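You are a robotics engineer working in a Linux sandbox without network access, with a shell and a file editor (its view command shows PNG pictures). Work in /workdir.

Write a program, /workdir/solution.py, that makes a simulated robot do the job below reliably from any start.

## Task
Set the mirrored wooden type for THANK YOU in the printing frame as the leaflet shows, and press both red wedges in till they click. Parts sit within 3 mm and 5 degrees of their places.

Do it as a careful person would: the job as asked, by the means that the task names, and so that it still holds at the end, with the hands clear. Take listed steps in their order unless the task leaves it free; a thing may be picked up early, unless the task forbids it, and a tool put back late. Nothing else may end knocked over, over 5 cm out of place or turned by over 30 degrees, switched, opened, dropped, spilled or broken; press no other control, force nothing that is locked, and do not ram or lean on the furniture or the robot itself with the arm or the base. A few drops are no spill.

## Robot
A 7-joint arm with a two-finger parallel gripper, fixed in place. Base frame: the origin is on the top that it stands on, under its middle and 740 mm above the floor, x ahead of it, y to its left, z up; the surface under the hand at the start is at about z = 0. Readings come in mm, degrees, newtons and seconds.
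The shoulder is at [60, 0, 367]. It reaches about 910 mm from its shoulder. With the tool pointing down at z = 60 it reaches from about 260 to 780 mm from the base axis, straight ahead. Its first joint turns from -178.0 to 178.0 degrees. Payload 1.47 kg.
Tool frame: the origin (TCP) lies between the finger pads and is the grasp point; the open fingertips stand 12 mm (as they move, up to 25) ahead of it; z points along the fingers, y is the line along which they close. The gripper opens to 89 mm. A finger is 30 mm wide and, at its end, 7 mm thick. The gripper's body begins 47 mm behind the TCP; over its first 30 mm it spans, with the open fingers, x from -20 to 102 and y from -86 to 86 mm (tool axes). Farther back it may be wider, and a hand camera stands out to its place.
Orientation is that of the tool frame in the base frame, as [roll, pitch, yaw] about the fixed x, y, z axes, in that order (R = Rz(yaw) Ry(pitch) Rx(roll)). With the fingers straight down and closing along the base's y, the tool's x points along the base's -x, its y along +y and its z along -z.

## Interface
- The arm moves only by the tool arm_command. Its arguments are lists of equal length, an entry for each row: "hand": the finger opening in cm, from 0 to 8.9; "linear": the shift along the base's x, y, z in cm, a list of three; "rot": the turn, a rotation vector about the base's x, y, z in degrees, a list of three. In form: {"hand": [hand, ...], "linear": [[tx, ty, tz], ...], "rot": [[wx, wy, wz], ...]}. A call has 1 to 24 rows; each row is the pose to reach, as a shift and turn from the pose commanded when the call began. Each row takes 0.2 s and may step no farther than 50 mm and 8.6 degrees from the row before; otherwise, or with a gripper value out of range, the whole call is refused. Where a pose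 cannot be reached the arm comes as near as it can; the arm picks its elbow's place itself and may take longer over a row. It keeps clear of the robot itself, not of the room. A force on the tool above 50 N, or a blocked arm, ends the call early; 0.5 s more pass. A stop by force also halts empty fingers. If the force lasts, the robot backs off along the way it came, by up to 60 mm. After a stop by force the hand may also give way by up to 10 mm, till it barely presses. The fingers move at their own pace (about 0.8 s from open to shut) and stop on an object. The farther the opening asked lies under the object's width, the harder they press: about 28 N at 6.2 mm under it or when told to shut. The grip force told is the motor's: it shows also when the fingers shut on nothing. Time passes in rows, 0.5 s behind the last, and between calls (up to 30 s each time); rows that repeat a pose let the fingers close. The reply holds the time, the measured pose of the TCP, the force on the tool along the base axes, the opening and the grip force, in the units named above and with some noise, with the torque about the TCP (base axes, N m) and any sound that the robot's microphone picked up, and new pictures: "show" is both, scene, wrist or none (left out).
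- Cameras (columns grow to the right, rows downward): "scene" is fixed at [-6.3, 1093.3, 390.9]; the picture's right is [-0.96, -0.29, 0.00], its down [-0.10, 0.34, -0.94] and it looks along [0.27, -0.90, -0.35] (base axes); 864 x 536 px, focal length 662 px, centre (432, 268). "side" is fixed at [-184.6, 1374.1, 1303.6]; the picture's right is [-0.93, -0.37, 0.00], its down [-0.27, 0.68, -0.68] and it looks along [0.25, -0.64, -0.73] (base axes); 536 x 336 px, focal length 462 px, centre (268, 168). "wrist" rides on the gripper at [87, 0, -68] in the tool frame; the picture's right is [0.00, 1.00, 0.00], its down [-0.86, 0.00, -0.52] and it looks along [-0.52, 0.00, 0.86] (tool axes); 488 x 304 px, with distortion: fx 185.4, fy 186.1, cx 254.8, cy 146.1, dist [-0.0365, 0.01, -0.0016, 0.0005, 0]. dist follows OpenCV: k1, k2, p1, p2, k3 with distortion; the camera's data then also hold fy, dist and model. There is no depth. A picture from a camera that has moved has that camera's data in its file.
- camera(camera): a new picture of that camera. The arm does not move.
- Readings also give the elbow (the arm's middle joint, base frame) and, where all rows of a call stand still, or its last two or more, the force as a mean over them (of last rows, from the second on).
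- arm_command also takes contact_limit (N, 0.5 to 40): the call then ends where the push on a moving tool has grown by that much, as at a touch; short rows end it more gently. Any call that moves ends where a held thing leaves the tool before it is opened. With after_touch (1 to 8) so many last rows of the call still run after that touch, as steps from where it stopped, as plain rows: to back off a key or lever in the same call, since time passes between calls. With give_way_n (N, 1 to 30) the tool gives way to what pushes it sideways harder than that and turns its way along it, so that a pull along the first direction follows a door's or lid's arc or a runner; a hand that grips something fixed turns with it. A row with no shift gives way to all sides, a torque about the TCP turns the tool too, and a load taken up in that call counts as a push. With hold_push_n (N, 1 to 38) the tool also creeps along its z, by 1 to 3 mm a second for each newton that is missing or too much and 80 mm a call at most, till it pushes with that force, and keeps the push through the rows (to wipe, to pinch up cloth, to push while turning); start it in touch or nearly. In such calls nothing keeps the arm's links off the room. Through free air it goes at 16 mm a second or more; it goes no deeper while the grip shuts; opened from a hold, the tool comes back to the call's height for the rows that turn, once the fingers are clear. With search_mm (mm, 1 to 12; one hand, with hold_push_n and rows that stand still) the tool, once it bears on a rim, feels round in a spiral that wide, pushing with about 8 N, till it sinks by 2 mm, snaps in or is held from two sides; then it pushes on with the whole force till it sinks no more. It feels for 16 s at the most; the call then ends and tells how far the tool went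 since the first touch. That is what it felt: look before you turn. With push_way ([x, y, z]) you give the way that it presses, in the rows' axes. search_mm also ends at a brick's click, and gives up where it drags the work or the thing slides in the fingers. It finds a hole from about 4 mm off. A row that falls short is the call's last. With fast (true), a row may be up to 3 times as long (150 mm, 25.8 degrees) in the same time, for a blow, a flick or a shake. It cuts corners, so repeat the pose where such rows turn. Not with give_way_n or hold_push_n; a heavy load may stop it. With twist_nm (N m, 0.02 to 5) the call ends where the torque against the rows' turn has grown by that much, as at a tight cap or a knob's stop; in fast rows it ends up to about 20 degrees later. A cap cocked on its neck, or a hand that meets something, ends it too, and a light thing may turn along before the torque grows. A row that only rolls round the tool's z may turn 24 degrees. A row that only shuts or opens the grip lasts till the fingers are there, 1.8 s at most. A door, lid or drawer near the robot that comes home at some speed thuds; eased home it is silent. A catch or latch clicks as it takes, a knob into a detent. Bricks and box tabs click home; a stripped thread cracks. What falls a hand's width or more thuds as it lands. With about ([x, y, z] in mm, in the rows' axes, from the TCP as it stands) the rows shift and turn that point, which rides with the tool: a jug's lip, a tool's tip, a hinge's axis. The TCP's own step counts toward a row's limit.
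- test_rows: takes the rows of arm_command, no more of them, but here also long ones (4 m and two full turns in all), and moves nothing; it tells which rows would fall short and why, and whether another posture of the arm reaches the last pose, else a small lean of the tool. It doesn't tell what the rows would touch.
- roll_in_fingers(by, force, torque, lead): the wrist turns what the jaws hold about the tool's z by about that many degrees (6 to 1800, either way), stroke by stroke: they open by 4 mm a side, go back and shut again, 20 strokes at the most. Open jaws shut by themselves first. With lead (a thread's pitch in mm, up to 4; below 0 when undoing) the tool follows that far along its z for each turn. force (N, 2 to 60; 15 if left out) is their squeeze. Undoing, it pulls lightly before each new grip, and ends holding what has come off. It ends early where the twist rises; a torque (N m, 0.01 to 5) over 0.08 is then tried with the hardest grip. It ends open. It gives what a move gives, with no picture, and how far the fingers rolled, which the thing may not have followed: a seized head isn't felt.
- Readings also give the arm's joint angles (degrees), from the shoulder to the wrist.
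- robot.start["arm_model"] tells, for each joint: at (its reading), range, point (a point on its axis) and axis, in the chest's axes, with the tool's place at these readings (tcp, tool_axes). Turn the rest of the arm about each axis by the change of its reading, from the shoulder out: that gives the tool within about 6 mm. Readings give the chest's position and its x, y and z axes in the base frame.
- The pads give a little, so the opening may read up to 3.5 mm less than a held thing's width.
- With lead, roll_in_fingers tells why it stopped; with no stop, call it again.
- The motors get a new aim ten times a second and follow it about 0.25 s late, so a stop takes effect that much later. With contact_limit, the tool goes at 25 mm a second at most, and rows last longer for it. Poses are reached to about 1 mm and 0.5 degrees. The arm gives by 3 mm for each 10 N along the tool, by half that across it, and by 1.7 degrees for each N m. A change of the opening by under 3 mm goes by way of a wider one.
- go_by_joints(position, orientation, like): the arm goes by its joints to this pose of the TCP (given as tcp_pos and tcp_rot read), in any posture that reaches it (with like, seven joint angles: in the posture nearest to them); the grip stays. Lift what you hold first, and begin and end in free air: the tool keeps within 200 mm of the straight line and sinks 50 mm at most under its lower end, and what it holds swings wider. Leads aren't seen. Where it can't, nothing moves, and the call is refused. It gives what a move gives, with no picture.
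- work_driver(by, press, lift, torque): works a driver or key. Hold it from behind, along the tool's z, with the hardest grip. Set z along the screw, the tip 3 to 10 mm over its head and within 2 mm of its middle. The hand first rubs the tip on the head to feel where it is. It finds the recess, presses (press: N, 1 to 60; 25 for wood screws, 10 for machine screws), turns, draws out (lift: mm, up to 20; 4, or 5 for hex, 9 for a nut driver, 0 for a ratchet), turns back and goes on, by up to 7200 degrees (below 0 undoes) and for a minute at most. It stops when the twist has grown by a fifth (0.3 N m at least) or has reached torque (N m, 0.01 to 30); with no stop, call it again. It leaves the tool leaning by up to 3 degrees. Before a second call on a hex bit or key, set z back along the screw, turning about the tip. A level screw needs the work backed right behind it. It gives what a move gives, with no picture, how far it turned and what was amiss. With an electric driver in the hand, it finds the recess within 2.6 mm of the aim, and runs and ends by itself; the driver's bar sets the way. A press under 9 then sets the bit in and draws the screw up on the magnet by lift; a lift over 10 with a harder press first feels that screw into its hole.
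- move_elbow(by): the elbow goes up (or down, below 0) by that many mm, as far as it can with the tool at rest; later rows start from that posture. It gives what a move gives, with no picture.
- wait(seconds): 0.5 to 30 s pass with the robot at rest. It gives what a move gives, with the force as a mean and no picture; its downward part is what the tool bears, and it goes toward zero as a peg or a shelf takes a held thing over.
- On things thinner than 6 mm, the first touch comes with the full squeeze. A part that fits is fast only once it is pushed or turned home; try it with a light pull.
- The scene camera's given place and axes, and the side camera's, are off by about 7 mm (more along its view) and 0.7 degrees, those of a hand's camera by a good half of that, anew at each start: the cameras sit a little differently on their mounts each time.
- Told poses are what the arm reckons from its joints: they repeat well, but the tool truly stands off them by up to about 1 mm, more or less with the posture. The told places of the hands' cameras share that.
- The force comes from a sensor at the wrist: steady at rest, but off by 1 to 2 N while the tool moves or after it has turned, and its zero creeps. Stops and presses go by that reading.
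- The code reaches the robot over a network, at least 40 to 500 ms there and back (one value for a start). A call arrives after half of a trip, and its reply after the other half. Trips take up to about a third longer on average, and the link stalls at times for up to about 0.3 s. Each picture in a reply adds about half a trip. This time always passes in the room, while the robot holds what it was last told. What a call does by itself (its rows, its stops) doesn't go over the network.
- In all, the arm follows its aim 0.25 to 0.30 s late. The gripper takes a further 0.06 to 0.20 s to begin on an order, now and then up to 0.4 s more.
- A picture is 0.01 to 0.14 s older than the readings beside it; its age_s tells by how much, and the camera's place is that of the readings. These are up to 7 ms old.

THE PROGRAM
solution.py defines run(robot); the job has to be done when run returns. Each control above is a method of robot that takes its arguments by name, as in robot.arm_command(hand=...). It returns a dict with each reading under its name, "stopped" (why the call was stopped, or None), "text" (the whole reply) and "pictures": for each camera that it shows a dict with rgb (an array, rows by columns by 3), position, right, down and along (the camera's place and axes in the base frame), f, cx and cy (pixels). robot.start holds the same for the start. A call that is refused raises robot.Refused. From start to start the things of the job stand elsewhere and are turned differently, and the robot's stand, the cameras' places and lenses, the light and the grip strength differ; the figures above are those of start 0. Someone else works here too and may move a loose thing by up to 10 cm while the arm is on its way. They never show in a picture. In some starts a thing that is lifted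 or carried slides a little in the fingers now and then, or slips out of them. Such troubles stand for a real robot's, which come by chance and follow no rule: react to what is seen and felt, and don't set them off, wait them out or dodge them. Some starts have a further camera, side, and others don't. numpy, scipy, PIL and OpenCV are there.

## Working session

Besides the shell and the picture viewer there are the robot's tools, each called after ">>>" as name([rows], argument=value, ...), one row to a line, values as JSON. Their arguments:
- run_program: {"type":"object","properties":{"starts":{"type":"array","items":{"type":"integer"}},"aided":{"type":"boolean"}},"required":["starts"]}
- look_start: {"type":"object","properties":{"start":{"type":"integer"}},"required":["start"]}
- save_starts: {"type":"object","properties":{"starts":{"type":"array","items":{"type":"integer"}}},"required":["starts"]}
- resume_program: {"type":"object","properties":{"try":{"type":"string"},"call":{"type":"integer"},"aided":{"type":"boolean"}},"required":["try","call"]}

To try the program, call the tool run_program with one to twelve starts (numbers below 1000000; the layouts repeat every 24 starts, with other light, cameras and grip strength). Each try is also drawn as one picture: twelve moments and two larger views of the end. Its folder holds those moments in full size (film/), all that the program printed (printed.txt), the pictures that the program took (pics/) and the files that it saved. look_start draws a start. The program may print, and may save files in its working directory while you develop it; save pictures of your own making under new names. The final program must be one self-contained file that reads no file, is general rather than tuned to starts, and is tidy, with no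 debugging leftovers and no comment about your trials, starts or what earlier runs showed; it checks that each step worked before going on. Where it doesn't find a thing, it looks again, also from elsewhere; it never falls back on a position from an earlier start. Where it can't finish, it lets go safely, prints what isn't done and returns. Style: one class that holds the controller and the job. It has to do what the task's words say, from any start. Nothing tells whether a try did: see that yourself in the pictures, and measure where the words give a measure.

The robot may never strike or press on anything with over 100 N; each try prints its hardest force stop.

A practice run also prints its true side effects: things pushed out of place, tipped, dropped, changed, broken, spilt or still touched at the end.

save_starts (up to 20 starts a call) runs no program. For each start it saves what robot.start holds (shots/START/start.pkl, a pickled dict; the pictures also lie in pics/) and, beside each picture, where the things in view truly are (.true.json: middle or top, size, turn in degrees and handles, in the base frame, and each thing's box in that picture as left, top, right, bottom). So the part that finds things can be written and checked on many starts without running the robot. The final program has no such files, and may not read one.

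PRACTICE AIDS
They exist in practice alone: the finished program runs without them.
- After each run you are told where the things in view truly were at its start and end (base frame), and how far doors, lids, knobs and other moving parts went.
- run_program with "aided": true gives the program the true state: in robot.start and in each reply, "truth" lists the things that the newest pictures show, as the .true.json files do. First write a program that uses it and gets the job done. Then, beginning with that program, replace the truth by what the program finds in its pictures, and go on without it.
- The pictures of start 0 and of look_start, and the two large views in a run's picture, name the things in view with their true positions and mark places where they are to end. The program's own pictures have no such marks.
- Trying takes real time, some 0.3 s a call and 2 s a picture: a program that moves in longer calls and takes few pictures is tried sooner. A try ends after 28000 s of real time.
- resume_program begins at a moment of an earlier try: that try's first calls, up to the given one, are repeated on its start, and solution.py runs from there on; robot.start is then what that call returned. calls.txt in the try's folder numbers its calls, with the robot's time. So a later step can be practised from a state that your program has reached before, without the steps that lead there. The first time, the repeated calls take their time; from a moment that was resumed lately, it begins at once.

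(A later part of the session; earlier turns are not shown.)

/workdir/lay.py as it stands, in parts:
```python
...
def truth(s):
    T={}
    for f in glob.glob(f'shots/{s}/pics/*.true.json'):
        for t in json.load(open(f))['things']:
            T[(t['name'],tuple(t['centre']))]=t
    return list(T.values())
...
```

```bash
cd /workdir && cat src/see.py
```

```text
    # ------------------------------------------------------------------ pictures

    def read_picture(self, picture, on_hand):
        """Balances a picture's colours on the green table and sorts its pixels by colour."""
        rgb = picture["rgb"].astype(np.float32)
        soft = cv2.blur(rgb, (5, 5))[::2, ::2].reshape(-1, 3)
        r, g, b = soft.T
        table = (g > r) & (g - (r + b) / 2 > 0.06 * g) & (g > 45)
        if table.sum() > 300:
            self.tint = np.median(soft[table], axis=0)
        rgb *= (CLOTH_RGB / self.tint).astype(np.float32)
        r, g, b = np.moveaxis(cv2.GaussianBlur(rgb, (0, 0), 0.6), 2, 0)
        total = r + g + b + 25
        warm, rosy, leafy = (r - b) / total, (r - g) / total, (2 * g - r - b) / total
        red = (rosy > 0.21) & (leafy < -0.12)
        wood = (warm > 0.115) & (rosy > 0.02) & ~red & (leafy > -0.1)
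        cloth = (leafy > 0.055) & (rosy < -0.015) & (total > 135)
        plain = ~(red | wood | cloth)
        axes = np.stack([picture["right"], picture["down"], picture["along"]], 1)
        u, _, vt = np.linalg.svd(axes)
        told = pose(picture["position"])
        told[:3, :3] = u @ vt
        view = Record(
            told=told, on_hand=on_hand, tool=self.tool, shape=r.shape,
            focal=np.array([picture["f"], picture.get("fy", picture["f"])]),
            centre=np.array([picture["cx"], picture["cy"]]),
            dist=np.array(picture.get("dist", np.zeros(5)), float), opening=self.width,
            colour=dict(red=red, wood=wood, cloth=cloth, forme=plain | wood, paper=plain & (total > 330)),
            # Each of these steps up by about one or more on entering what it names.
            signal=dict(wood=5 * np.clip(warm, 0, 0.25) * ~red, red=(r - 1.7 * g + 0.8 * b) / 80,
                        light=1.3 * np.log(g + b + 15),
                        ink=-r / cv2.dilate(r, np.ones((9, 9))).clip(30) * 1.6,
                        frame=-np.clip(2 * g - r - b, 0, 70) / 40))
        view.hidden = self.hand_mask(view)
        return view

    def camera(self, view):
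        return view.told @ self.mount if view.on_hand else view.told

    def project(self, view, points):
        """Pixels of points in the base frame; those behind the camera land far outside."""
        local = apply(inv(self.camera(view)), points)
        depth = np.maximum(local[..., 2], 0.25 * norm(local[..., :2], axis=-1) + 1e-6)
        x, y = local[..., 0] / depth, local[..., 1] / depth
        k1, k2, p1, p2, k3 = view.dist
        rr = x * x + y * y
        near = np.minimum(rr, 3.5)
        gain = 1 + near * (k1 + near * (k2 + near * k3))
        return view.centre + view.focal * np.stack(
            [x * gain + 2 * p1 * x * y + p2 * (rr + 2 * x * x),
             y * gain + p1 * (rr + 2 * y * y) + 2 * p2 * x * y], -1)

    def on_level(self, view, pixel, z):
        """The point at height z that a pixel shows, or None above the horizon."""
        (fx, fy), (cx, cy) = view.focal, view.centre
        lens = np.array([[fx, 0, cx], [0, fy, cy], [0, 0, 1]])
        x, y = cv2.undistortPoints(np.array([[pixel]], float), lens, view.dist).ravel()
        camera = self.camera(view)
        ray = camera[:3, :3] @ (x, y, 1)
        return camera[:3, 3] + ray * (z - camera[2, 3]) / ray[2] if ray[2] < -0.15 else None

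    @staticmethod
    def sample(image, pixels, outside=0.0):
        grid = pixels.astype(np.float32).reshape(-1, pixels.shape[-2], 2)
        values = cv2.remap(image.astype(np.float32, copy=False), grid, None, cv2.INTER_LINEAR,
                           borderValue=outside)
        return values.reshape(pixels.shape[:-1])

    def cover(self, view, solids, grow=0):
        """The pixels that convex solids, given by their corners, take up."""
        mask = np.zeros(view.shape, np.uint8)
        for points in solids:
            pairs = (points[:, None] + points[None]).reshape(-1, 3) / 2
            hull = cv2.convexHull((self.project(view, pairs) * 16).astype(np.int32))
            cv2.fillConvexPoly(mask, hull, 1, shift=4)
        return cv2.dilate(mask, np.ones((2 * grow + 1,) * 2, np.uint8)).astype(bool)

    def without(self, view, pieces):
        """A picture with these pieces, given as kind and pose, blanked out."""
        solids = [apply(where, solid_of(kind)) for kind, where in pieces]
        return Record(**{**vars(view), "hidden": view.hidden | self.cover(view, solids, 2)})

    def hand_mask(self, view):
        boxes = finger_boxes(view.opening) + HAND_BOXES[:1 if view.on_hand else None]
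        return self.cover(view, [apply(view.tool, corners(box)) for box in boxes], 2)

    def off_table_mask(self, view):
        """Pixels that show the hand, the robot's stand or the leaflet."""
        solids = [corners(PLATE), corners(COLUMN)]
        if self.sheet is not None:
            solids.append(apply(self.sheet_face(), corners(
                ((-SHEET_HALF, 0, 3), (SHEET_HALF, 1, SHEET_LENGTH)))))
        camera = inv(self.camera(view))
        in_front = [points for points in solids if apply(camera, points)[:, 2].max() > 0]
        mask = view.hidden.copy()
        for points in in_front:
            between = (points[:, None] * 0.75 + points[None] * 0.25).reshape(-1, 3)
            cloud = np.concatenate([between, (points[:, None] + points[None]).reshape(-1, 3) / 2])
            cloud = cloud[apply(camera, cloud)[:, 2] > 5]
            if len(cloud) > 2:
                patch = np.zeros(view.shape, np.uint8)
                cv2.fillConvexPoly(patch, cv2.convexHull(self.project(view, cloud).astype(np.int32)), 1)
                mask |= patch.astype(bool) & ~view.colour["cloth"]
        return mask

    # ------------------------------------------------------------------ fitting outlines

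    @staticmethod
    def prism(outline, low, high, signal, spacing, axes=(0, 1, 2)):
        """Points along a prism's edges, as rows: place, direction, the normals of both faces."""
        ring = np.array([(*corner, 0.0) for corner in outline])
        up, edges = np.array([0.0, 0.0, 1.0]), []
        ways = np.roll(ring, -1, 0) - ring
        sides = np.cross(ways / norm(ways, axis=1)[:, None], up)
        for i, (a, way, side) in enumerate(zip(ring, ways, sides)):
            edges += [(a + high * up, way, side, up), (a + low * up, way, side, -up),
                      (a + low * up, (high - low) * up, side, sides[i - 1])]
        rows = []
        for start, way, first, second in edges:
            length = norm(way)
            if length > 4:
                for step in np.linspace(1.5, length - 1.5, max(2, round(length / spacing))):
                    rows.append((start + way * step / length, way / length, first, second))
        return signal, np.array(rows)[..., axes]

    def make_shapes(self):
        def rectangle(x0, x1, y):
            return [(x0, -y), (x1, -y), (x1, y), (x0, y)]

        shapes = {WEDGE: [self.prism(WEDGE_PROFILE, -19.5, 19.5, signal, 2, (0, 2, 1))
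                          for signal in ("red", "light")]}
        for kind, outlines in GLYPHS.items():
            x, y, top = SIZE[kind]
            shapes[kind] = [self.prism(rectangle(-x / 2, x / 2, y / 2), 0, SHOULDER_Z, "wood", 3)]
            ink = [self.prism(outline, SHOULDER_Z, top, "ink", 2)[1] for outline in outlines]
            shapes[kind].append(("ink", np.concatenate(ink)))
        _, body = self.prism(rectangle(-FRAME_X, FRAME_X, FRAME_Y), 0, WALL_TOP, "frame", 4)
        _, bar = self.prism(rectangle(-FRAME_X, -ROW_END, FRAME_Y), FLOOR, WALL_TOP, "red", 4)
        shapes["frame"] = [("frame", body[(body[:, 0, 0] > -ROW_END) & (body[:, 0, 2] == WALL_TOP)]),
                           ("red", bar[(bar[:, 0, 0] < -ROW_END - 1) | (bar[:, 0, 2] == WALL_TOP)])]
        return shapes

    def trace(self, view, kind, where, reach):
        """Looks for a thing's outline within reach pixels of where it should be.

        Returns the outline points found, their pixels and normals, and how many were in view.
        """
        eye = apply(inv(where), self.camera(view)[:3, 3])
        steps = np.arange(-reach - 1, reach + 1.01, 0.5)
        found, expected = [np.zeros((0, 7))], 0
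        for signal, edges in self.shapes[kind]:
            at, way, first, second = np.moveaxis(edges, 1, 0)
            sight = (eye - at) / norm(eye - at, axis=1)[:, None]
            facing = np.sort([(first * sight).sum(1), (second * sight).sum(1)], axis=0)
            if signal == "light":  # creases, from a lit upper face to a shaded side
                rise = (second - first) @ where[2, :3]
                used, outward = (facing[0] > 0.3) & (np.abs(rise) > 0.3), (first - second) * rise[:, None]
            else:
                used, outward = (facing[0] <= 0) & (facing[1] > 0), first + second
            at, way, outward = at[used], way[used], outward[used]
            if not len(at) or signal == "ink" and eye[2] < SIZE[kind][2] + 10:
                continue
            pixel, ahead, out = self.project(view, apply(where, [at, at + 0.2 * way, at + 0.2 * outward]))
            normal = (ahead - pixel)[:, ::-1] * (1, -1)
            normal *= (np.sign(((out - pixel) * normal).sum(1)) / (norm(normal, axis=1) + 1e-9))[:, None]
            line = pixel[:, None] + normal[:, None] * steps[:, None]
            inside = ((line > 1) & (line < np.array(view.shape[::-1]) - 2)).all((1, 2))
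            shown = inside & (self.sample(view.hidden, (pixel - 2 * normal)[None])[0] < 0.5)
            profile = self.sample(view.signal[signal], line)
            drop = profile[:, :-4] - profile[:, 4:]
            weight = drop * (1 - 0.4 * (steps[2:-2] / reach) ** 2)
            best = weight.argmax(1)
            near = np.abs(np.arange(drop.shape[1]) - best[:, None]) <= 3
            peak = (drop * near).max(1)
            mass = np.maximum(drop - 0.6 * peak[:, None], 0) * near + 1e-9
            offset = mass @ steps[2:-2] / mass.sum(1)
            good = shown & (peak > 0.22)
            if signal == "frame":
                beyond = pixel + normal * (offset[:, None] + 2.5)
                good &= self.sample(view.signal["frame"], beyond[None])[0] < -0.3
            found.append(np.c_[at, pixel + normal * offset[:, None], normal][good])
            expected += shown.sum()
        return np.concatenate(found), expected

    def fit(self, views, kind, guess, spread, reaches=(5, 2.5, 1.5)):
        """Fits a thing's outline to pictures; returns its pose and the share of it that matches.

        spread is how far it may be from the guess along and about its own axes (0: fixed).
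        """
        spread = np.array(spread, float)
        free, state = spread > 0, np.zeros(6)

        def place(values):
            state[free] = values
            return guess @ pose(state[:3], state[3:])

        def errors(values):
            where = place(values)
            misses = [((self.project(view, apply(where, hit[:, :3])) - hit[:, 3:5]) * hit[:, 5:]).sum(1)
                      for view, (hit, _) in zip(views, traces)]
            return np.concatenate(misses + [values / spread[free]])

        for reach in reaches:
            traces = [self.trace(view, kind, place(state[free]), reach) for view in views]
            if sum(len(hit) for hit, _ in traces) < 12:
                return guess, 0.0
            result = least_squares(errors, state[free], loss="soft_l1" if reach > 3 else "cauchy",
                                   f_scale=0.3 + 0.15 * reach, max_nfev=10)
            state[free] = result.x
        matched = (np.abs(result.fun[:-free.sum()]) < 0.8).sum()
        return place(result.x), matched / max(sum(count for _, count in traces), 30)

    def fit_mount(self, views):
        """Fits the hand camera's place on its mount, so that all pictures agree on where the letters are."""
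        sightings = {}
        for view in views:
            for piece in self.find_letters(view, self.off_table_mask(view)):
                if piece.match > 0.8:
                    top = apply(piece.pose, (0, 0, SIZE[piece.kind][2]))
                    place = next((place for place in sightings if place[0] == piece.kind
                                  and norm(top - place[1:]) < 25), (piece.kind, *top))
                    sightings.setdefault(place, []).append((view, self.project(view, top)))
        repeated = [seen for seen in sightings.values() if len(seen) > 1]

        def errors(values):
            self.mount = pose(values[:3], values[3:])
            misses = [values / (8, 8, 8, 1, 1, 1)]
            for seen in repeated:
                points = np.array([self.on_level(view, pixel, SIZE["T"][2]) for view, pixel in seen])
                misses.append((points - points.mean(0))[:, :2].ravel())
            return np.concatenate(misses)

        start = np.r_[self.mount[:3, 3], turn_of(self.mount)]
        result = least_squares(errors, start, loss="soft_l1", f_scale=0.5)
        debug('mount', result.x, 'n', [len(seen) for seen in repeated], 'rms', float(np.sqrt(np.mean(result.fun[6:] ** 2))) if repeated else None)
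        errors(result.x)
        return sum(len(seen) - 1 for seen in repeated)

    # ------------------------------------------------------------------ finding the frame and the leaflet

    def table_maps(self, views, z):
        """For each colour, a plan of the level z: +1 where the pictures show it, -1 where not."""
        cells = np.stack(np.broadcast_arrays(MAP_X[None], MAP_Y[:, None], z), -1)
        maps, total = dict.fromkeys(views[0].colour, 0.0), 0.05
        for view in views:
            pixels = self.project(view, cells)
            hidden = view.hidden | self.cover(view, [corners(PLATE)]) * (not view.on_hand)
            trust = (1 - self.sample(hidden, pixels, 1.0)) * (1.0 if view.on_hand else 0.25)
            total = total + trust
            for name, mask in view.colour.items():
                maps[name] = maps[name] + trust * (2 * self.sample(mask, pixels) - 1)
        return {name: (votes / total).astype(np.float32) for name, votes in maps.items()}

    @staticmethod
    def match_stencil(maps, stencil, yaws):
        """The pose at which a stencil best fits the plans, and how well (at most 1)."""
        half = int(max(np.hypot(max(-x0, x1), max(-y0, y1)) for _, x0, x1, y0, y1, _ in stencil) / CELL)
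        span = np.arange(-half, half + 1) * CELL
        best = (-np.inf, None)
        for yaw in yaws:
            grid = np.stack(np.broadcast_arrays(span[None], span[:, None], 0.0), -1)
            x, y, _ = np.moveaxis(apply(flat(0, 0, 0, -yaw), grid), 2, 0)
            kernels = {}
            for name, x0, x1, y0, y1, weight in stencil:
                area = (x >= x0) & (x < x1) & (y >= y0) & (y < y1)
                kernels[name] = kernels.get(name, 0) + np.float32(weight) * area / area.sum()
            score = sum(cv2.filter2D(maps[name], -1, kernel.astype(np.float32),
                                     borderType=cv2.BORDER_CONSTANT) for name, kernel in kernels.items())
            row, column = np.unravel_index(score.argmax(), score.shape)
            if score[row, column] > best[0]:
                best = (score[row, column], flat(MAP_X[column], MAP_Y[row], 0, yaw))
        return best[1], best[0] / sum(entry[-1] for entry in stencil)

    def find_on_table(self, views, stencil, z, near=None):
        maps = self.table_maps(views, z)
        if near is None:
            near, _ = self.match_stencil(maps, stencil, np.arange(0, 360, 6))
        return self.match_stencil(maps, stencil, yaw_of(near) + np.arange(-5, 6))

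    def sheet_face(self):
        return self.sheet @ pose(turn=(-SHEET_LEAN, 0, 0))

    # ------------------------------------------------------------------ finding pieces

    @staticmethod
    def wood_share(kind, x, y):
        """1 where the point (x, y) of a block's top is bare wood, 0 where it is letter."""
        image = np.ones((400, 400), np.uint8)
        cv2.fillPoly(image, [np.int32(np.array(outline) * 64 + 3200) for outline in GLYPHS[kind]], 0, shift=4)
        grid = np.stack([x, y], -1).astype(np.float32) * 4 + 200
        return cv2.remap(cv2.GaussianBlur(image.astype(np.float32), (0, 0), 3.5), grid, None,
                         cv2.INTER_LINEAR, borderValue=1)

    def make_templates(self):
        """Each letter at each turn, as 2 mm cells: its pattern and the cells that it covers."""
        span = np.arange(-26, 27, 2.0)
        grid = np.stack(np.broadcast_arrays(span[None], span[:, None], 0.0), -1)
        names, patterns, covers = [], [], []
        for kind in GLYPHS:
            for yaw in np.arange(0, 180 if kind in SYMMETRIC else 360, 7.5):
                x, y, _ = np.moveaxis(apply(flat(0, 0, 0, -yaw), grid), 2, 0)
                top = (np.abs(x) < SIZE[kind][0] / 2 - 0.5) & (np.abs(y) < SIZE[kind][1] / 2 - 0.5)
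                pattern = self.wood_share(kind, x, y)
                pattern = (pattern - pattern[top].mean()) * top
                names.append((kind, yaw))
                patterns.append(pattern.ravel() / norm(pattern))
                covers.append(top.ravel())
        return names, np.array(patterns, np.float32).T, np.array(covers, np.float32).T

    def likeness(self, view, kind, where):
        """How well the picture shows this letter at this pose: a correlation, at most 1."""
        width, length, top = SIZE[kind]
        x, y = np.meshgrid(np.arange(1 - width / 2, width / 2), np.arange(1 - length / 2, length / 2))
        pixels = self.project(view, apply(where, np.stack([x, y, 0 * x + top - 1], -1)))
        shown = self.sample(view.hidden, pixels, 1.0) < 0.5
        seen = self.sample(view.signal["wood"] - view.signal["ink"], pixels)[shown]
        if shown.mean() < 0.75 or seen.std() < 0.1:
            return 0.0
        green = self.sample(view.colour["cloth"], pixels)[shown].mean()
        return np.corrcoef(seen, self.wood_share(kind, x, y)[shown])[0, 1] - green

    def find_letters(self, view, ignore):
        """The blocks that stand letter up on the table, outside the pixels to ignore."""
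        eye = self.camera(view)[:3, 3]
        span = np.arange(-1, 1, 1 / min(0.8 * eye[2], 250)) * min(1.6 * eye[2], 500)
        middle = eye + self.camera(view)[:3, 2] * eye[2] * 0.5
        cells = np.stack(np.broadcast_arrays(middle[0] + span[None], middle[1] + span[:, None],
                                             SHOULDER_Z + 1), -1)
        pixels = self.project(view, cells)
        wood = self.sample(view.colour["wood"] & ~ignore, pixels)
        other = self.sample(view.colour["cloth"] | view.colour["red"] | ignore, pixels, 1.0)
        shade = self.sample(view.signal["wood"] - view.signal["ink"], pixels)
        contrast = cv2.blur(shade ** 2, (13, 13)) - cv2.blur(shade, (13, 13)) ** 2
        likely = (cv2.blur(wood, (17, 17)) > 0.2) & (cv2.blur(other, (13, 13)) < 0.06) & (contrast > 0.04)
        rows, columns = np.nonzero(likely[13:-13, 13:-13])
        if not len(rows):
            return []

        def windows(image):
            return np.lib.stride_tricks.sliding_window_view(image, (27, 27))[rows, columns].reshape(len(rows), -1)

        names, patterns, covers = self.templates
        seen = windows(shade)
        count = covers.sum(0)
        scatter = np.maximum(seen ** 2 @ covers - (seen @ covers) ** 2 / count, 1.0)
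        score = seen @ patterns / np.sqrt(scatter) - 1.5 * (windows(other) @ covers) / count
        places, found = cells[rows + 13, columns + 13], []
        while score.max() > 0.5:
            best = np.unravel_index(score.argmax(), score.shape)[0]
            gaps = norm(places - places[best], axis=1)
            local = np.where(gaps[:, None] < 9, score, -1)
            tried = {}
            for index in np.argsort(-local.max(0))[:25]:
                kind, yaw = names[index]
                if kind not in tried and len(tried) < 3 and local[:, index].max() > score.max() - 0.15:
                    guess = flat(*places[local[:, index].argmax()][:2], 0, yaw)
                    where, share = self.fit([view], kind, guess, (3, 3, 0, 0, 0, 6), (2.5, 1.5))
                    tried[kind] = Record(kind=kind, pose=where, match=self.likeness(view, kind, where) * (share > 0.55))
            winner = max(tried.values(), key=lambda piece: piece.match)
            if winner.match > 0.72:
                found.append(winner)
            score[gaps < (28 if winner.match > 0.72 else 12)] = -1
        return found

    def blobs(self, view, mask, z):
        """Patches of a mask that are the size of a piece: their place at height z and pixels."""
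        count, labels, stats, centres = cv2.connectedComponentsWithStats(mask.astype(np.uint8))
        eye, found = self.camera(view), []
        for label in range(1, count):
            point = self.on_level(view, centres[label], z) if stats[label, 4] > 12 else None
            if point is not None:
                depth = apply(inv(eye), point)[2]
                area = stats[label, 4] * depth ** 3 / norm(point - eye[:3, 3]) / view.focal.prod()
                if 150 < area < 7000:
                    found.append((point, labels == label))
        return found

    def overlap(self, view, kind, where, patch):
        drawn = self.cover(view, [apply(where, solid_of(kind))]) & ~view.hidden
        return (drawn & patch).sum() / max((drawn | patch).sum(), 1)

    def find_wedges(self, view, ignore):
        found = []
        for point, patch in self.blobs(view, view.colour["red"] & ~ignore, 11):
            guesses = [flat(*point[:2], 0, yaw) for yaw in range(0, 180, 15)]
            guess = max(guesses, key=lambda where: self.overlap(view, WEDGE, where, patch))
            where, share = self.fit([view], WEDGE, guess, (3, 3, 0, 0, 0, 10), (4, 2, 1.5))
            if share > 0.68 and self.overlap(view, WEDGE, where, patch) > 0.6:
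                found.append(Record(kind=WEDGE, pose=where, match=share))
        return found

    # ------------------------------------------------------------------ finding a piece that lies anyhow

    def relief(self, point):
        """A plan round a point, in 1 mm cells, of how high the known things stand."""
        span = np.arange(-120.0, 121.0)
        cells = np.stack(np.broadcast_arrays(point[0] + span[None], point[1] + span[:, None], 0.0), -1)
        heights = np.zeros(cells.shape[:2], np.float32)
        for where, box in self.things_on_table():
            low, high = np.sort(apply(where, box)[:, 2])
            inside = box_distance(cells + (0, 0, (low + high) / 2), where, box) < -1
            heights[inside] = np.maximum(heights[inside], high)
        return heights

    def evidence(self, view, kind, point, heights):
        """What a picture says for or against a piece's body and letter, and above which height it sees."""
        colour = view.colour["red" if kind == WEDGE else "wood"]
        known = self.known_mask(view, kind == WEDGE)
        dark = view.colour["forme"] & ~view.colour["wood"]
        dull = known | self.cover(view, [apply(self.frame, corners(FRAME_BOX))])
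        body, ink = [cv2.GaussianBlur(np.float32(np.where(shown, np.where(alike, 0.2, 1), -1) * ~view.hidden),
                                      (0, 0), 0.8) for shown, alike in ((colour, known), (dark, dull))]
        sight = self.camera(view)[:3, 3] - (*point[:2], 20)
        sight /= norm(sight)
        cells = np.stack(np.meshgrid(*[np.arange(len(heights))] * 2), -1)
        horizon = np.max([self.sample(heights, cells + sight[:2] * step) - sight[2] * step
                          for step in range(0, 45, 3)], axis=0)
        return Record(view=view, body=body, ink=ink, sight=sight, horizon=horizon)

    def find_pose(self, kind, views, point):
        """The pose near a point that best explains pictures from several sides, and how well (at most 1)."""
        heights = self.relief(point)
        clues = [self.evidence(view, kind, point, heights) for view in views]
        points, normals = surface_of(kind)
        inked = np.zeros(len(points), bool)
        if kind != WEDGE:
            inked = (normals[:, 2] > 0) & (self.wood_share(kind, *points.T[:2, None])[0] < 0.5)

        def rate(centres, turns):
            places = centres[:, None] + points @ turns.transpose(0, 2, 1)
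            cells = places[..., :2] - point[:2] + len(heights) // 2
            total, area = -len(clues) * (places[..., 2] < self.sample(heights, cells) - 2).sum(1), 1.0
            for clue in clues:
                pixels = self.project(clue.view, places)
                says = np.where(inked, self.sample(clue.ink, pixels), self.sample(clue.body, pixels))
                weight = np.maximum(clue.sight @ turns @ normals.T, 0) * (
                    places[..., 2] > self.sample(clue.horizon, cells) - 2)
                total, area = total + (weight * says).sum(1), area + weight.sum(1)
            return total, total / area

        span = np.arange(-45, 46, 3.0)
        grid = np.stack(np.meshgrid(point[0] + span, point[1] + span, np.arange(9, 55, 3.0)), -1)
        votes = sum(self.sample(cv2.GaussianBlur(np.maximum(clue.body, 0), (0, 0), 7),
                                self.project(clue.view, grid)) for clue in clues)
        chance = np.random.default_rng(0)
        turns = Rotation.from_quat(chance.normal(size=(2500, 4))).as_matrix()
        centres = grid.reshape(-1, 3)[votes.argmax()] + chance.normal(0, 3, (len(turns), 3))
        flips = Rotation.create_group("D4").as_matrix()
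        # The best guesses each try small changes, and now and then the turns that leave a box much the same.
        for stage, kept in enumerate((100, 80, 60, 40, 40, 30, 20, 20, 10, 10, 5, 5, 5, 5)):
            best = np.argsort(-rate(centres, turns)[0])[:kept]
            steps = 0.82 ** stage * chance.normal(size=(kept, 16, 6)) * (np.arange(16) > 0)[:, None]
            tweaks = Rotation.from_rotvec(0.2 * steps[..., 3:].reshape(-1, 3)).as_matrix().reshape(kept, 16, 3, 3)
            if stage % 3 == 2:
                tweaks[:, -len(flips):], steps[:, -len(flips):] = flips, 0
            centres, turns = centres[best, None] + 3 * steps[..., :3], turns[best, None] @ tweaks
            chosen = rate(centres.reshape(-1, 3), turns.reshape(-1, 3, 3))[0].reshape(kept, -1).argmax(1)
            centres, turns = centres[range(kept), chosen], turns[range(kept), chosen]
        scores, qualities = rate(centres, turns)
        where = pose(centres[scores.argmax()])
        where[:3, :3] = turns[scores.argmax()]
        return where @ pose((0, 0, -SIZE[kind][2] / 2)), qualities[scores.argmax()]
```

```bash
cd /workdir && cat src/debug.py src/tail.py build.sh tv.py lay.py mont.py sub.py; ls runs
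```

```text
import time, pickle, traceback
np.set_printoptions(suppress=True, precision=1, linewidth=250)
_T = []


def debug(*words):
    print(f"[{_T[0].reply['t']:.0f}]" if _T and hasattr(_T[0], 'reply') else '', *[f'{w:.2f}' if isinstance(w, float) else w for w in words])


_K = []


def keep(job, kind, views, point):
    _K.append(0)
    slim = [dict(vars(v), signal={k: s.astype(np.float16) for k, s in v.signal.items()}) for v in views]
    pickle.dump(dict(kind=kind, views=slim, point=point, mount=job.mount, frame=job.frame, sheet=job.sheet, wall=job.wall,
                     filled=[s.filled for s in job.slots], loose=[(p.kind, p.pose) for p in job.loose]), open(f'exam{len(_K)}.pkl', 'wb'))
    return len(_K)


def run(robot):
    job = Typesetter(robot)
    _T.append(job)
    t0 = time.process_time()
    try:
        job.run()
    except Exception:
        print(traceback.format_exc())
    debug('cpu', time.process_time() - t0, 'views', len(job.views))
    pickle.dump(dict(mount=job.mount, frame=job.frame, sheet=job.sheet, tools=[(v.tool, v.opening, v.told) for v in job.views]), open('state.pkl', 'wb'))


def run(robot):
    Typesetter(robot).run()
#!/bin/bash
# build.sh [final]
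cd /workdir
if [ "$1" = final ]; then
  cat src/head.py src/job.py src/plan.py src/move.py src/see.py src/tail.py | grep -v 'debug(' | grep -v 'self.reply = reply' > solution.py
else
  cat src/head.py src/job.py src/plan.py src/move.py src/see.py src/debug.py > solution.py
fi
python3 -m py_compile solution.py && wc -l solution.py
import sys,pickle,time,glob,json,os
exec(''.join(open(f'/workdir/src/{n}.py').read() for n in ('head','job','plan','move','see')))
from lay import truth
from mont import mont
np.set_printoptions(suppress=True,linewidth=200,precision=2)
def debug(*a): print(*a)
class Fake:
    class Refused(Exception): pass
    def __init__(s,start): s.start=start
v=Typesetter(Fake(pickle.load(open('/workdir/shots/0/start.pkl','rb'))))
def views(d):
    v.note(d)
    out={}
    for n,p in d['pictures'].items(): out[n]=v.read_picture(p,n=='wrist'); out[n].rgb=p['rgb']
    return out
def runviews(run,start,n=None):
    run=f'/workdir/runs/{run:03d}_start{start}'
    st=pickle.load(open(run+'/state.pkl','rb')); v.mount,v.frame,v.sheet=st['mount'],st['frame'],st['sheet']
    fs=sorted(glob.glob(run+'/pics/*_wrist.png'))[1:]; out=[]
    assert len(fs)==len(st['tools']),(len(fs),len(st['tools']))
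    for f,(tool,op,told) in list(zip(fs,st['tools']))[:n]:
        p=json.load(open(f[:-4]+'.json')); p['rgb']=cv2.imread(f)[...,::-1].copy()
        p=dict(p,position=told[:3,3],right=told[:3,0],down=told[:3,1],along=told[:3,2])
        v.tool,v.width=tool,op
        w=v.read_picture(p,True); w.rgb=p['rgb']; w.name=os.path.basename(f); out.append(w)
    return out
def classes(w):
    im=np.zeros(w.shape+(3,),np.uint8)
    for n,c in (('forme',(70,70,70)),('paper',(230,230,230)),('cloth',(60,160,60)),('wood',(40,170,240)),('red',(0,0,255))): im[w.colour[n]]=c
    e=cv2.Canny(w.hidden.astype(np.uint8)*255,50,100)>0; im[e]=(255,0,255)
    return im
def overlay(w,items,k=5,half=45,reach=2):
    if half:
        c=v.project(w,apply(items[0][1],[[0,0,11]]))[0]; x0,y0=int(c[0])-half,int(c[1])-half
        pad=cv2.copyMakeBorder(w.rgb[...,::-1],400,400,400,400,cv2.BORDER_CONSTANT)
        im=pad[y0+400:y0+400+2*half,x0+400:x0+400+2*half]
    else: x0=y0=0; im=w.rgb[...,::-1]
    im=cv2.resize(im,None,fx=k,fy=k,interpolation=cv2.INTER_CUBIC)
    for kind,where in items:
        hit,n=v.trace(w,kind,where,reach)
        for P,col in ((v.project(w,apply(where,hit[:,:3])),(255,255,0)),(hit[:,3:5],(0,255,255))):
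            for p in P: cv2.circle(im,tuple(int(round(a)) for a in (p-(x0,y0)+.5)*k-.5),1,col,-1)
    return im
import json,glob,pickle,numpy as np,os
def truth(s):
    T={}
    for f in glob.glob(f'shots/{s}/pics/*.true.json'):
        for t in json.load(open(f))['things']:
            T[(t['name'],tuple(t['centre']))]=t
    return list(T.values())
if __name__=='__main__':
  for s in range(10,28):
    d=pickle.load(open(f'shots/{s}/start.pkl','rb'))
    T=truth(s)
    fr=([t for t in T if 'frame' in t['name']]+[dict(centre=0,yaw=0,size=0)])[0]
    print(s,'tcp',d['tcp_pos'],d['tcp_rot'],'J',d['joint angles'],list(d['pictures']),'fr',fr['centre'],fr['yaw'],fr['size'],len(T))
    print('    ',' '.join(f"{t['name'].replace('letter ','').replace(' block','')[:4]}:{t['centre'][0]:.0f},{t['centre'][1]:.0f}" for t in T if t is not fr), set(t['centre'][2] for t in T))
import cv2, numpy as np, sys
def mont(files, out, cols=2, scale=1.0):
    ims=[cv2.imread(f) if isinstance(f,str) else f for f in files]
    ims=[cv2.resize(i,None,fx=scale,fy=scale,interpolation=cv2.INTER_CUBIC if scale>1 else cv2.INTER_AREA) for i in ims]
    h=max(i.shape[0] for i in ims); w=max(i.shape[1] for i in ims)
    rows=(len(ims)+cols-1)//cols
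    M=np.zeros((rows*h,cols*w,3),np.uint8)
    for k,i in enumerate(ims):
        M[k//cols*h:k//cols*h+i.shape[0],k%cols*w:k%cols*w+i.shape[1]]=i
    cv2.imwrite(out,M)
if __name__=='__main__':
    mont(sys.argv[4:],sys.argv[1],int(sys.argv[2]),float(sys.argv[3]))
def sub(f,pairs):
    s=open(f).read()
    for a,b in pairs:
        assert a in s,(f,a)
        s=s.replace(a,b)
    open(f,'w').write(s)
def between(f,a,b,new):
    s=open(f).read(); i=s.index(a); j=s.index(b,i+1) if b else len(s)
    open(f,'w').write(s[:i]+new+s[j:])
003_start0
004_start0
005_start1
006_start0
007_start0
008_start8
009_start0
009_start17
009_start8
010_start1
010_start12
010_start14
010_start2
010_start20
010_start7
```

```bash
cd /workdir && sed -n 92,210p src/job.py
```

```text
        debug('pick', piece.kind, centre_of(piece), yaw_of(piece.pose), 'tilt', tilt_of(piece.pose), piece.match, 'open', plan.opening, 'twist', twist_of(plan.pick), 'z', plan.pick[:3, 2] * 100, 'stage', plan.put is not None and plan.up)
        self.loose.remove(piece)
        self.astray = piece.kind
        self.move(backed(plan.pick, 30), plan.opening)
        if self.feel(plan.pick, limit=6, step=3):
            raise Setback("a finger met something on the way down")
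        self.set_fingers(plan.width - 10)
        if not -4.5 < self.width - plan.width < (2.5 if plan.put is None else 8):
            raise Setback("the fingers did not close on the piece")
        grip = plan.grip.copy()
        grip[[0, 2], 3] = (inv(self.tool) @ plan.pick @ plan.grip)[[0, 2], 3]
        self.held = Record(kind=piece.kind, grip=grip, width=min(self.width, plan.width))
        self.move(raised(self.aim, max(LIFT - apply(piece.pose, solid_of(piece.kind))[:, 2].min(), 20)))

    def holding(self, where):
        """The tool pose that puts the held piece at this pose."""
        return where @ inv(self.held.grip)

    def insert(self, slot):
        """Lowers the held piece into its row, pushes it home, lets go and checks it."""
        for further, aside in ((0, 0), (0, 0), (0, 1.2), (0, -1.2), (5, 0), (0, 2.4), (0, -2.4), (9, 0)):
            back = 0.3 * further if slot.kind == WEDGE else 4 + further
            above = self.holding(self.frame @ slot.place @ pose((-back, 0, LIFT - FLOOR)))
            # A wedge is looked at from where the red bar is not behind it.
            self.travel(above @ pose((-22 * (slot.kind == WEDGE), 0, 0)))
            view = self.look()
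            self.follow_grip(view)
            if not self.follow_frame(view, (slot.kind, view.tool @ self.held.grip)):
                continue
            seat = self.frame @ slot.place
            debug('  seat room', self.clearance(self.holding(seat), self.held.width + 2), 'aside', aside)
            if self.clearance(self.holding(seat), self.held.width + 2) < -0.5:
                raise Setback("the piece has slid in the fingers")
            entry = self.holding(seat @ pose((-back, aside, 0)))
            self.move(raised(entry, 27))
            self.heard = ""
            self.feel(raised(entry, 4), limit=6, step=2)
            depth = WALL_TOP - (self.tool @ self.held.grip)[2, 3]
            debug('  depth', depth, self.force)
            if depth > 2.5:
                break
            self.move(raised(self.aim, 25))
        else:
            raise Setback("the piece does not go into its row")
        if slot.kind == WEDGE:
            self.feel(raised(entry, -4), limit=15, step=1)
        else:
            self.feel(raised(entry, 0.5), limit=8, step=1.5)
            self.feel(self.holding(seat @ pose((1.0, aside, 0.5))), limit=8, step=1)
        debug('  home', (inv(seat) @ self.tool @ self.held.grip)[:3, 3], self.force, self.heard)
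        self.release()
        if slot.kind == WEDGE and "snap" not in self.heard:
            self.press_wedge(slot)
        self.move(raised(self.aim, HOVER))
        slot.filled = self.check_slot(slot, self.look())
        if not slot.filled:
            self.leads.append(seat[:3, 3])
            raise Setback("the piece does not sit right")
        self.astray = None

    def press_wedge(self, slot):
        """Presses a wedge that has not clicked with the shut fingers."""
        top = self.frame @ slot.place @ downward(-10, 0, SIZE[WEDGE][2] + tip_lead(0), 0)
        top[:3, :3] = self.aim[:3, :3]
        self.move(raised(self.aim, 35))
        self.set_fingers(0)
        self.move(raised(top, 14))
        for limit in (15, 30):
            if "snap" not in self.heard:
                self.feel(raised(top, -10), limit=limit, step=1)
        self.move(raised(self.aim, 10))
        if "snap" not in self.heard:
            raise Setback("the wedge did not click")

    def put_down(self, put):
        """Stands the held piece on the table, from this tool pose."""
        debug('put down', (put @ self.held.grip)[:3, 3], 'twist', twist_of(put), 'z', put[:3, 2] * 100, 'tilt', tilt_of(put @ self.held.grip))
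        self.travel(raised(put, LIFT))
        self.move(raised(put, 25))
        self.feel(raised(put, -5), limit=4, step=2)
        debug('  down', self.tool[2, 3] - put[2, 3], self.force)
        self.release(16)
        self.move(raised(self.aim, HOVER))

    def put_aside(self):
        """Stands the held piece on the nearest free spot, on whichever face is lowest."""
        piece = Record(kind=self.held.kind, pose=self.tool @ self.held.grip)
        up = max(np.r_[np.eye(3), -np.eye(3)], key=lambda axis: piece.pose[2, :3] @ axis)
        put = self.plan_put(Record(piece=piece, pick=self.aim, up=up, grip=self.held.grip, width=self.held.width),
                            self.free_spots(centre_of(piece)))
        if put is None:
            raise Setback("there is no free spot for the piece")
        self.put_down(put)

    def release(self, extra=10):
        width, self.held = self.held.width, None
        self.set_fingers(min(width + extra, WIDE_OPEN))

    def recover(self):
        """Gets the hand empty and up into free air, and looks for the piece in work from there."""
        if self.held is None and self.opening < self.width - 2:
            self.set_fingers(min(self.width + 10, WIDE_OPEN))
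        if self.aim[2, 3] < 80:
            self.move(backed(self.aim, 80 - self.aim[2, 3]))
        if self.held is not None:
            self.put_aside()
        self.searched = []
        self.leads.append(apply(self.tool, (0, 0, 20)))
        self.take_stock(self.look())

    def check_slot(self, slot, view):
        """Whether a slot holds its piece; if this picture leaves a doubt, others are taken."""
        for twist in (None, -70, 70):
            if twist is not None:
                view = self.look_at((self.frame @ slot.place)[:3, 3], 180, twist)
            if view is not None and self.follow_frame(view, (slot.kind, self.frame @ slot.place)):
                if self.sits_right(view, slot):
                    return True
        return False
```

```bash
cd /workdir && python3 - <<'E'
from lay import truth
import json
for t in truth(7): print(t['name'],t['centre'],t.get('yaw'),t.get('size'))
E
ls runs/010_start14 runs/010_start14/pics | head -100; tail -40 runs/010_start14/printed.txt
```

```text
letter t block [258.0, 511.0, 12.0] -87.0 [30.0, 40.0, 23.0]
letter h block [178.0, 82.0, 12.0] -141.0 [33.0, 40.0, 23.0]
letter a block [63.0, 466.0, 12.0] 35.0 [34.0, 40.0, 23.0]
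letter n block [342.0, 132.0, 12.0] -89.0 [35.0, 40.0, 23.0]
letter k block [523.0, 617.0, 12.0] 167.0 [32.0, 40.0, 23.0]
letter y block [265.0, 44.0, 12.0] 25.0 [34.0, 40.0, 23.0]
letter o block [299.0, 438.0, 12.0] 157.0 [36.0, 40.0, 23.0]
letter u block [129.0, 297.0, 12.0] 178.0 [31.0, 40.0, 23.0]
diamond block [458.0, 33.0, 12.0] 22.0 [64.0, 40.0, 23.0]
locking wedge [407.0, 310.0, 11.0] 118.0 [16.0, 39.0, 21.0]
locking wedge [333.0, 546.0, 11.0] -22.0 [16.0, 39.0, 21.0]
letter e block [248.0, 595.0, 12.0] -94.0 [29.0, 40.0, 23.0]
printing frame [245.0, 280.0, 9.0] -90.0 [209.0, 136.0, 18.0]
runs/010_start14:
calls.txt
film
film.png
pics
printed.txt
solution.py
state.pkl

runs/010_start14/pics:
000_scene.json
000_scene.png
000_side.json
000_side.png
000_wrist.json
000_wrist.png
003_wrist.json
003_wrist.png
005_wrist.json
005_wrist.png
008_wrist.json
008_wrist.png
010_wrist.json
010_wrist.png
013_wrist.json
013_wrist.png
019_wrist.json
019_wrist.png
028_wrist.json
028_wrist.png
037_wrist.json
037_wrist.png
041_wrist.json
041_wrist.png
050_wrist.json
050_wrist.png
059_wrist.json
059_wrist.png
063_wrist.json
063_wrist.png
072_wrist.json
072_wrist.png
080_wrist.json
080_wrist.png
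086_wrist.json
086_wrist.png
102_wrist.json
102_wrist.png
110_wrist.json
110_wrist.png
119_wrist.json
119_wrist.png
124_wrist.json
124_wrist.png
132_wrist.json
132_wrist.png
134_wrist.json
134_wrist.png
136_wrist.json
136_wrist.png
137_scene.json
137_scene.png
139_wrist.json
139_wrist.png
141_wrist.json
141_wrist.png
143_wrist.json
143_wrist.png
146_wrist.json
146_wrist.png
148_wrist.json
148_wrist.png
150_wrist.json
150_wrist.png
152_wrist.json
152_wrist.png
155_wrist.json
155_wrist.png
157_wrist.json
157_wrist.png
159_wrist.json
159_wrist.png
162_wrist.json
162_wrist.png
164_wrist.json
164_wrist.png
165_wrist.json
165_wrist.png
168_scene.json
168_scene.png
170_wrist.json
170_wrist.png
172_wrist.json
172_wrist.png
174_wrist.json
174_wrist.png
176_wrist.json
176_wrist.png
179_wrist.json
179_wrist.png
[445]   stock  7 leads [(500, 393)]
[445] search K [500.2 393.9  12. ] 0 0 7
[449]   stock  7 leads []
[449] search K [545.7 427.5   0. ] 0 0 6
[452]   stock  7 leads []
[452] search K [456.1 603.8   0. ] 0 0 5
[456]   stock  7 leads []
[456] search K [280.  693.8   0. ] 0 0 4
[462]   stock  7 leads []
[462] search K [ 84.6 663.1   0. ] 0 0 3
[467]   stock  7 leads []
[467] search K [-55.4 523.4   0. ] 0 0 2
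[472]   stock  7 leads []
[472] search K [-86.5 328.1   0. ] 0 0 1
[476]   stock  7 leads []
[476] search K [179.2  61.8   0. ] 0 0 0
[481]   stock  7 leads []
K: the piece was not found.
[481]   stock  7 leads []
[481]   stock  7 leads [(500, 393)]
[481] search K [500.2 393.6  12. ] 0 0 7
[488]   stock  7 leads []
[488] search K [545.7 427.5   0. ] 0 0 6
[492]   stock  7 leads []
[492] search K [456.1 603.8   0. ] 0 0 5
[496]   stock  7 leads []
[496] search K [280.  693.8   0. ] 0 0 4
[500]   stock  7 leads []
[500] search K [ 84.6 663.1   0. ] 0 0 3
[506]   stock  7 leads []
[506] search K [-55.4 523.4   0. ] 0 0 2
[510]   stock  7 leads []
[510] search K [-86.5 328.1   0. ] 0 0 1
[514]   stock  7 leads []
[514] search K [179.2  61.8   0. ] 0 0 0
[520]   stock  7 leads []
K: the piece was not found.
[520]   stock  7 leads []
Not done: K could not be set. Still to set: K, Y, O, U, D, wedge, wedge.
[524] cpu 109.51 views 89
```

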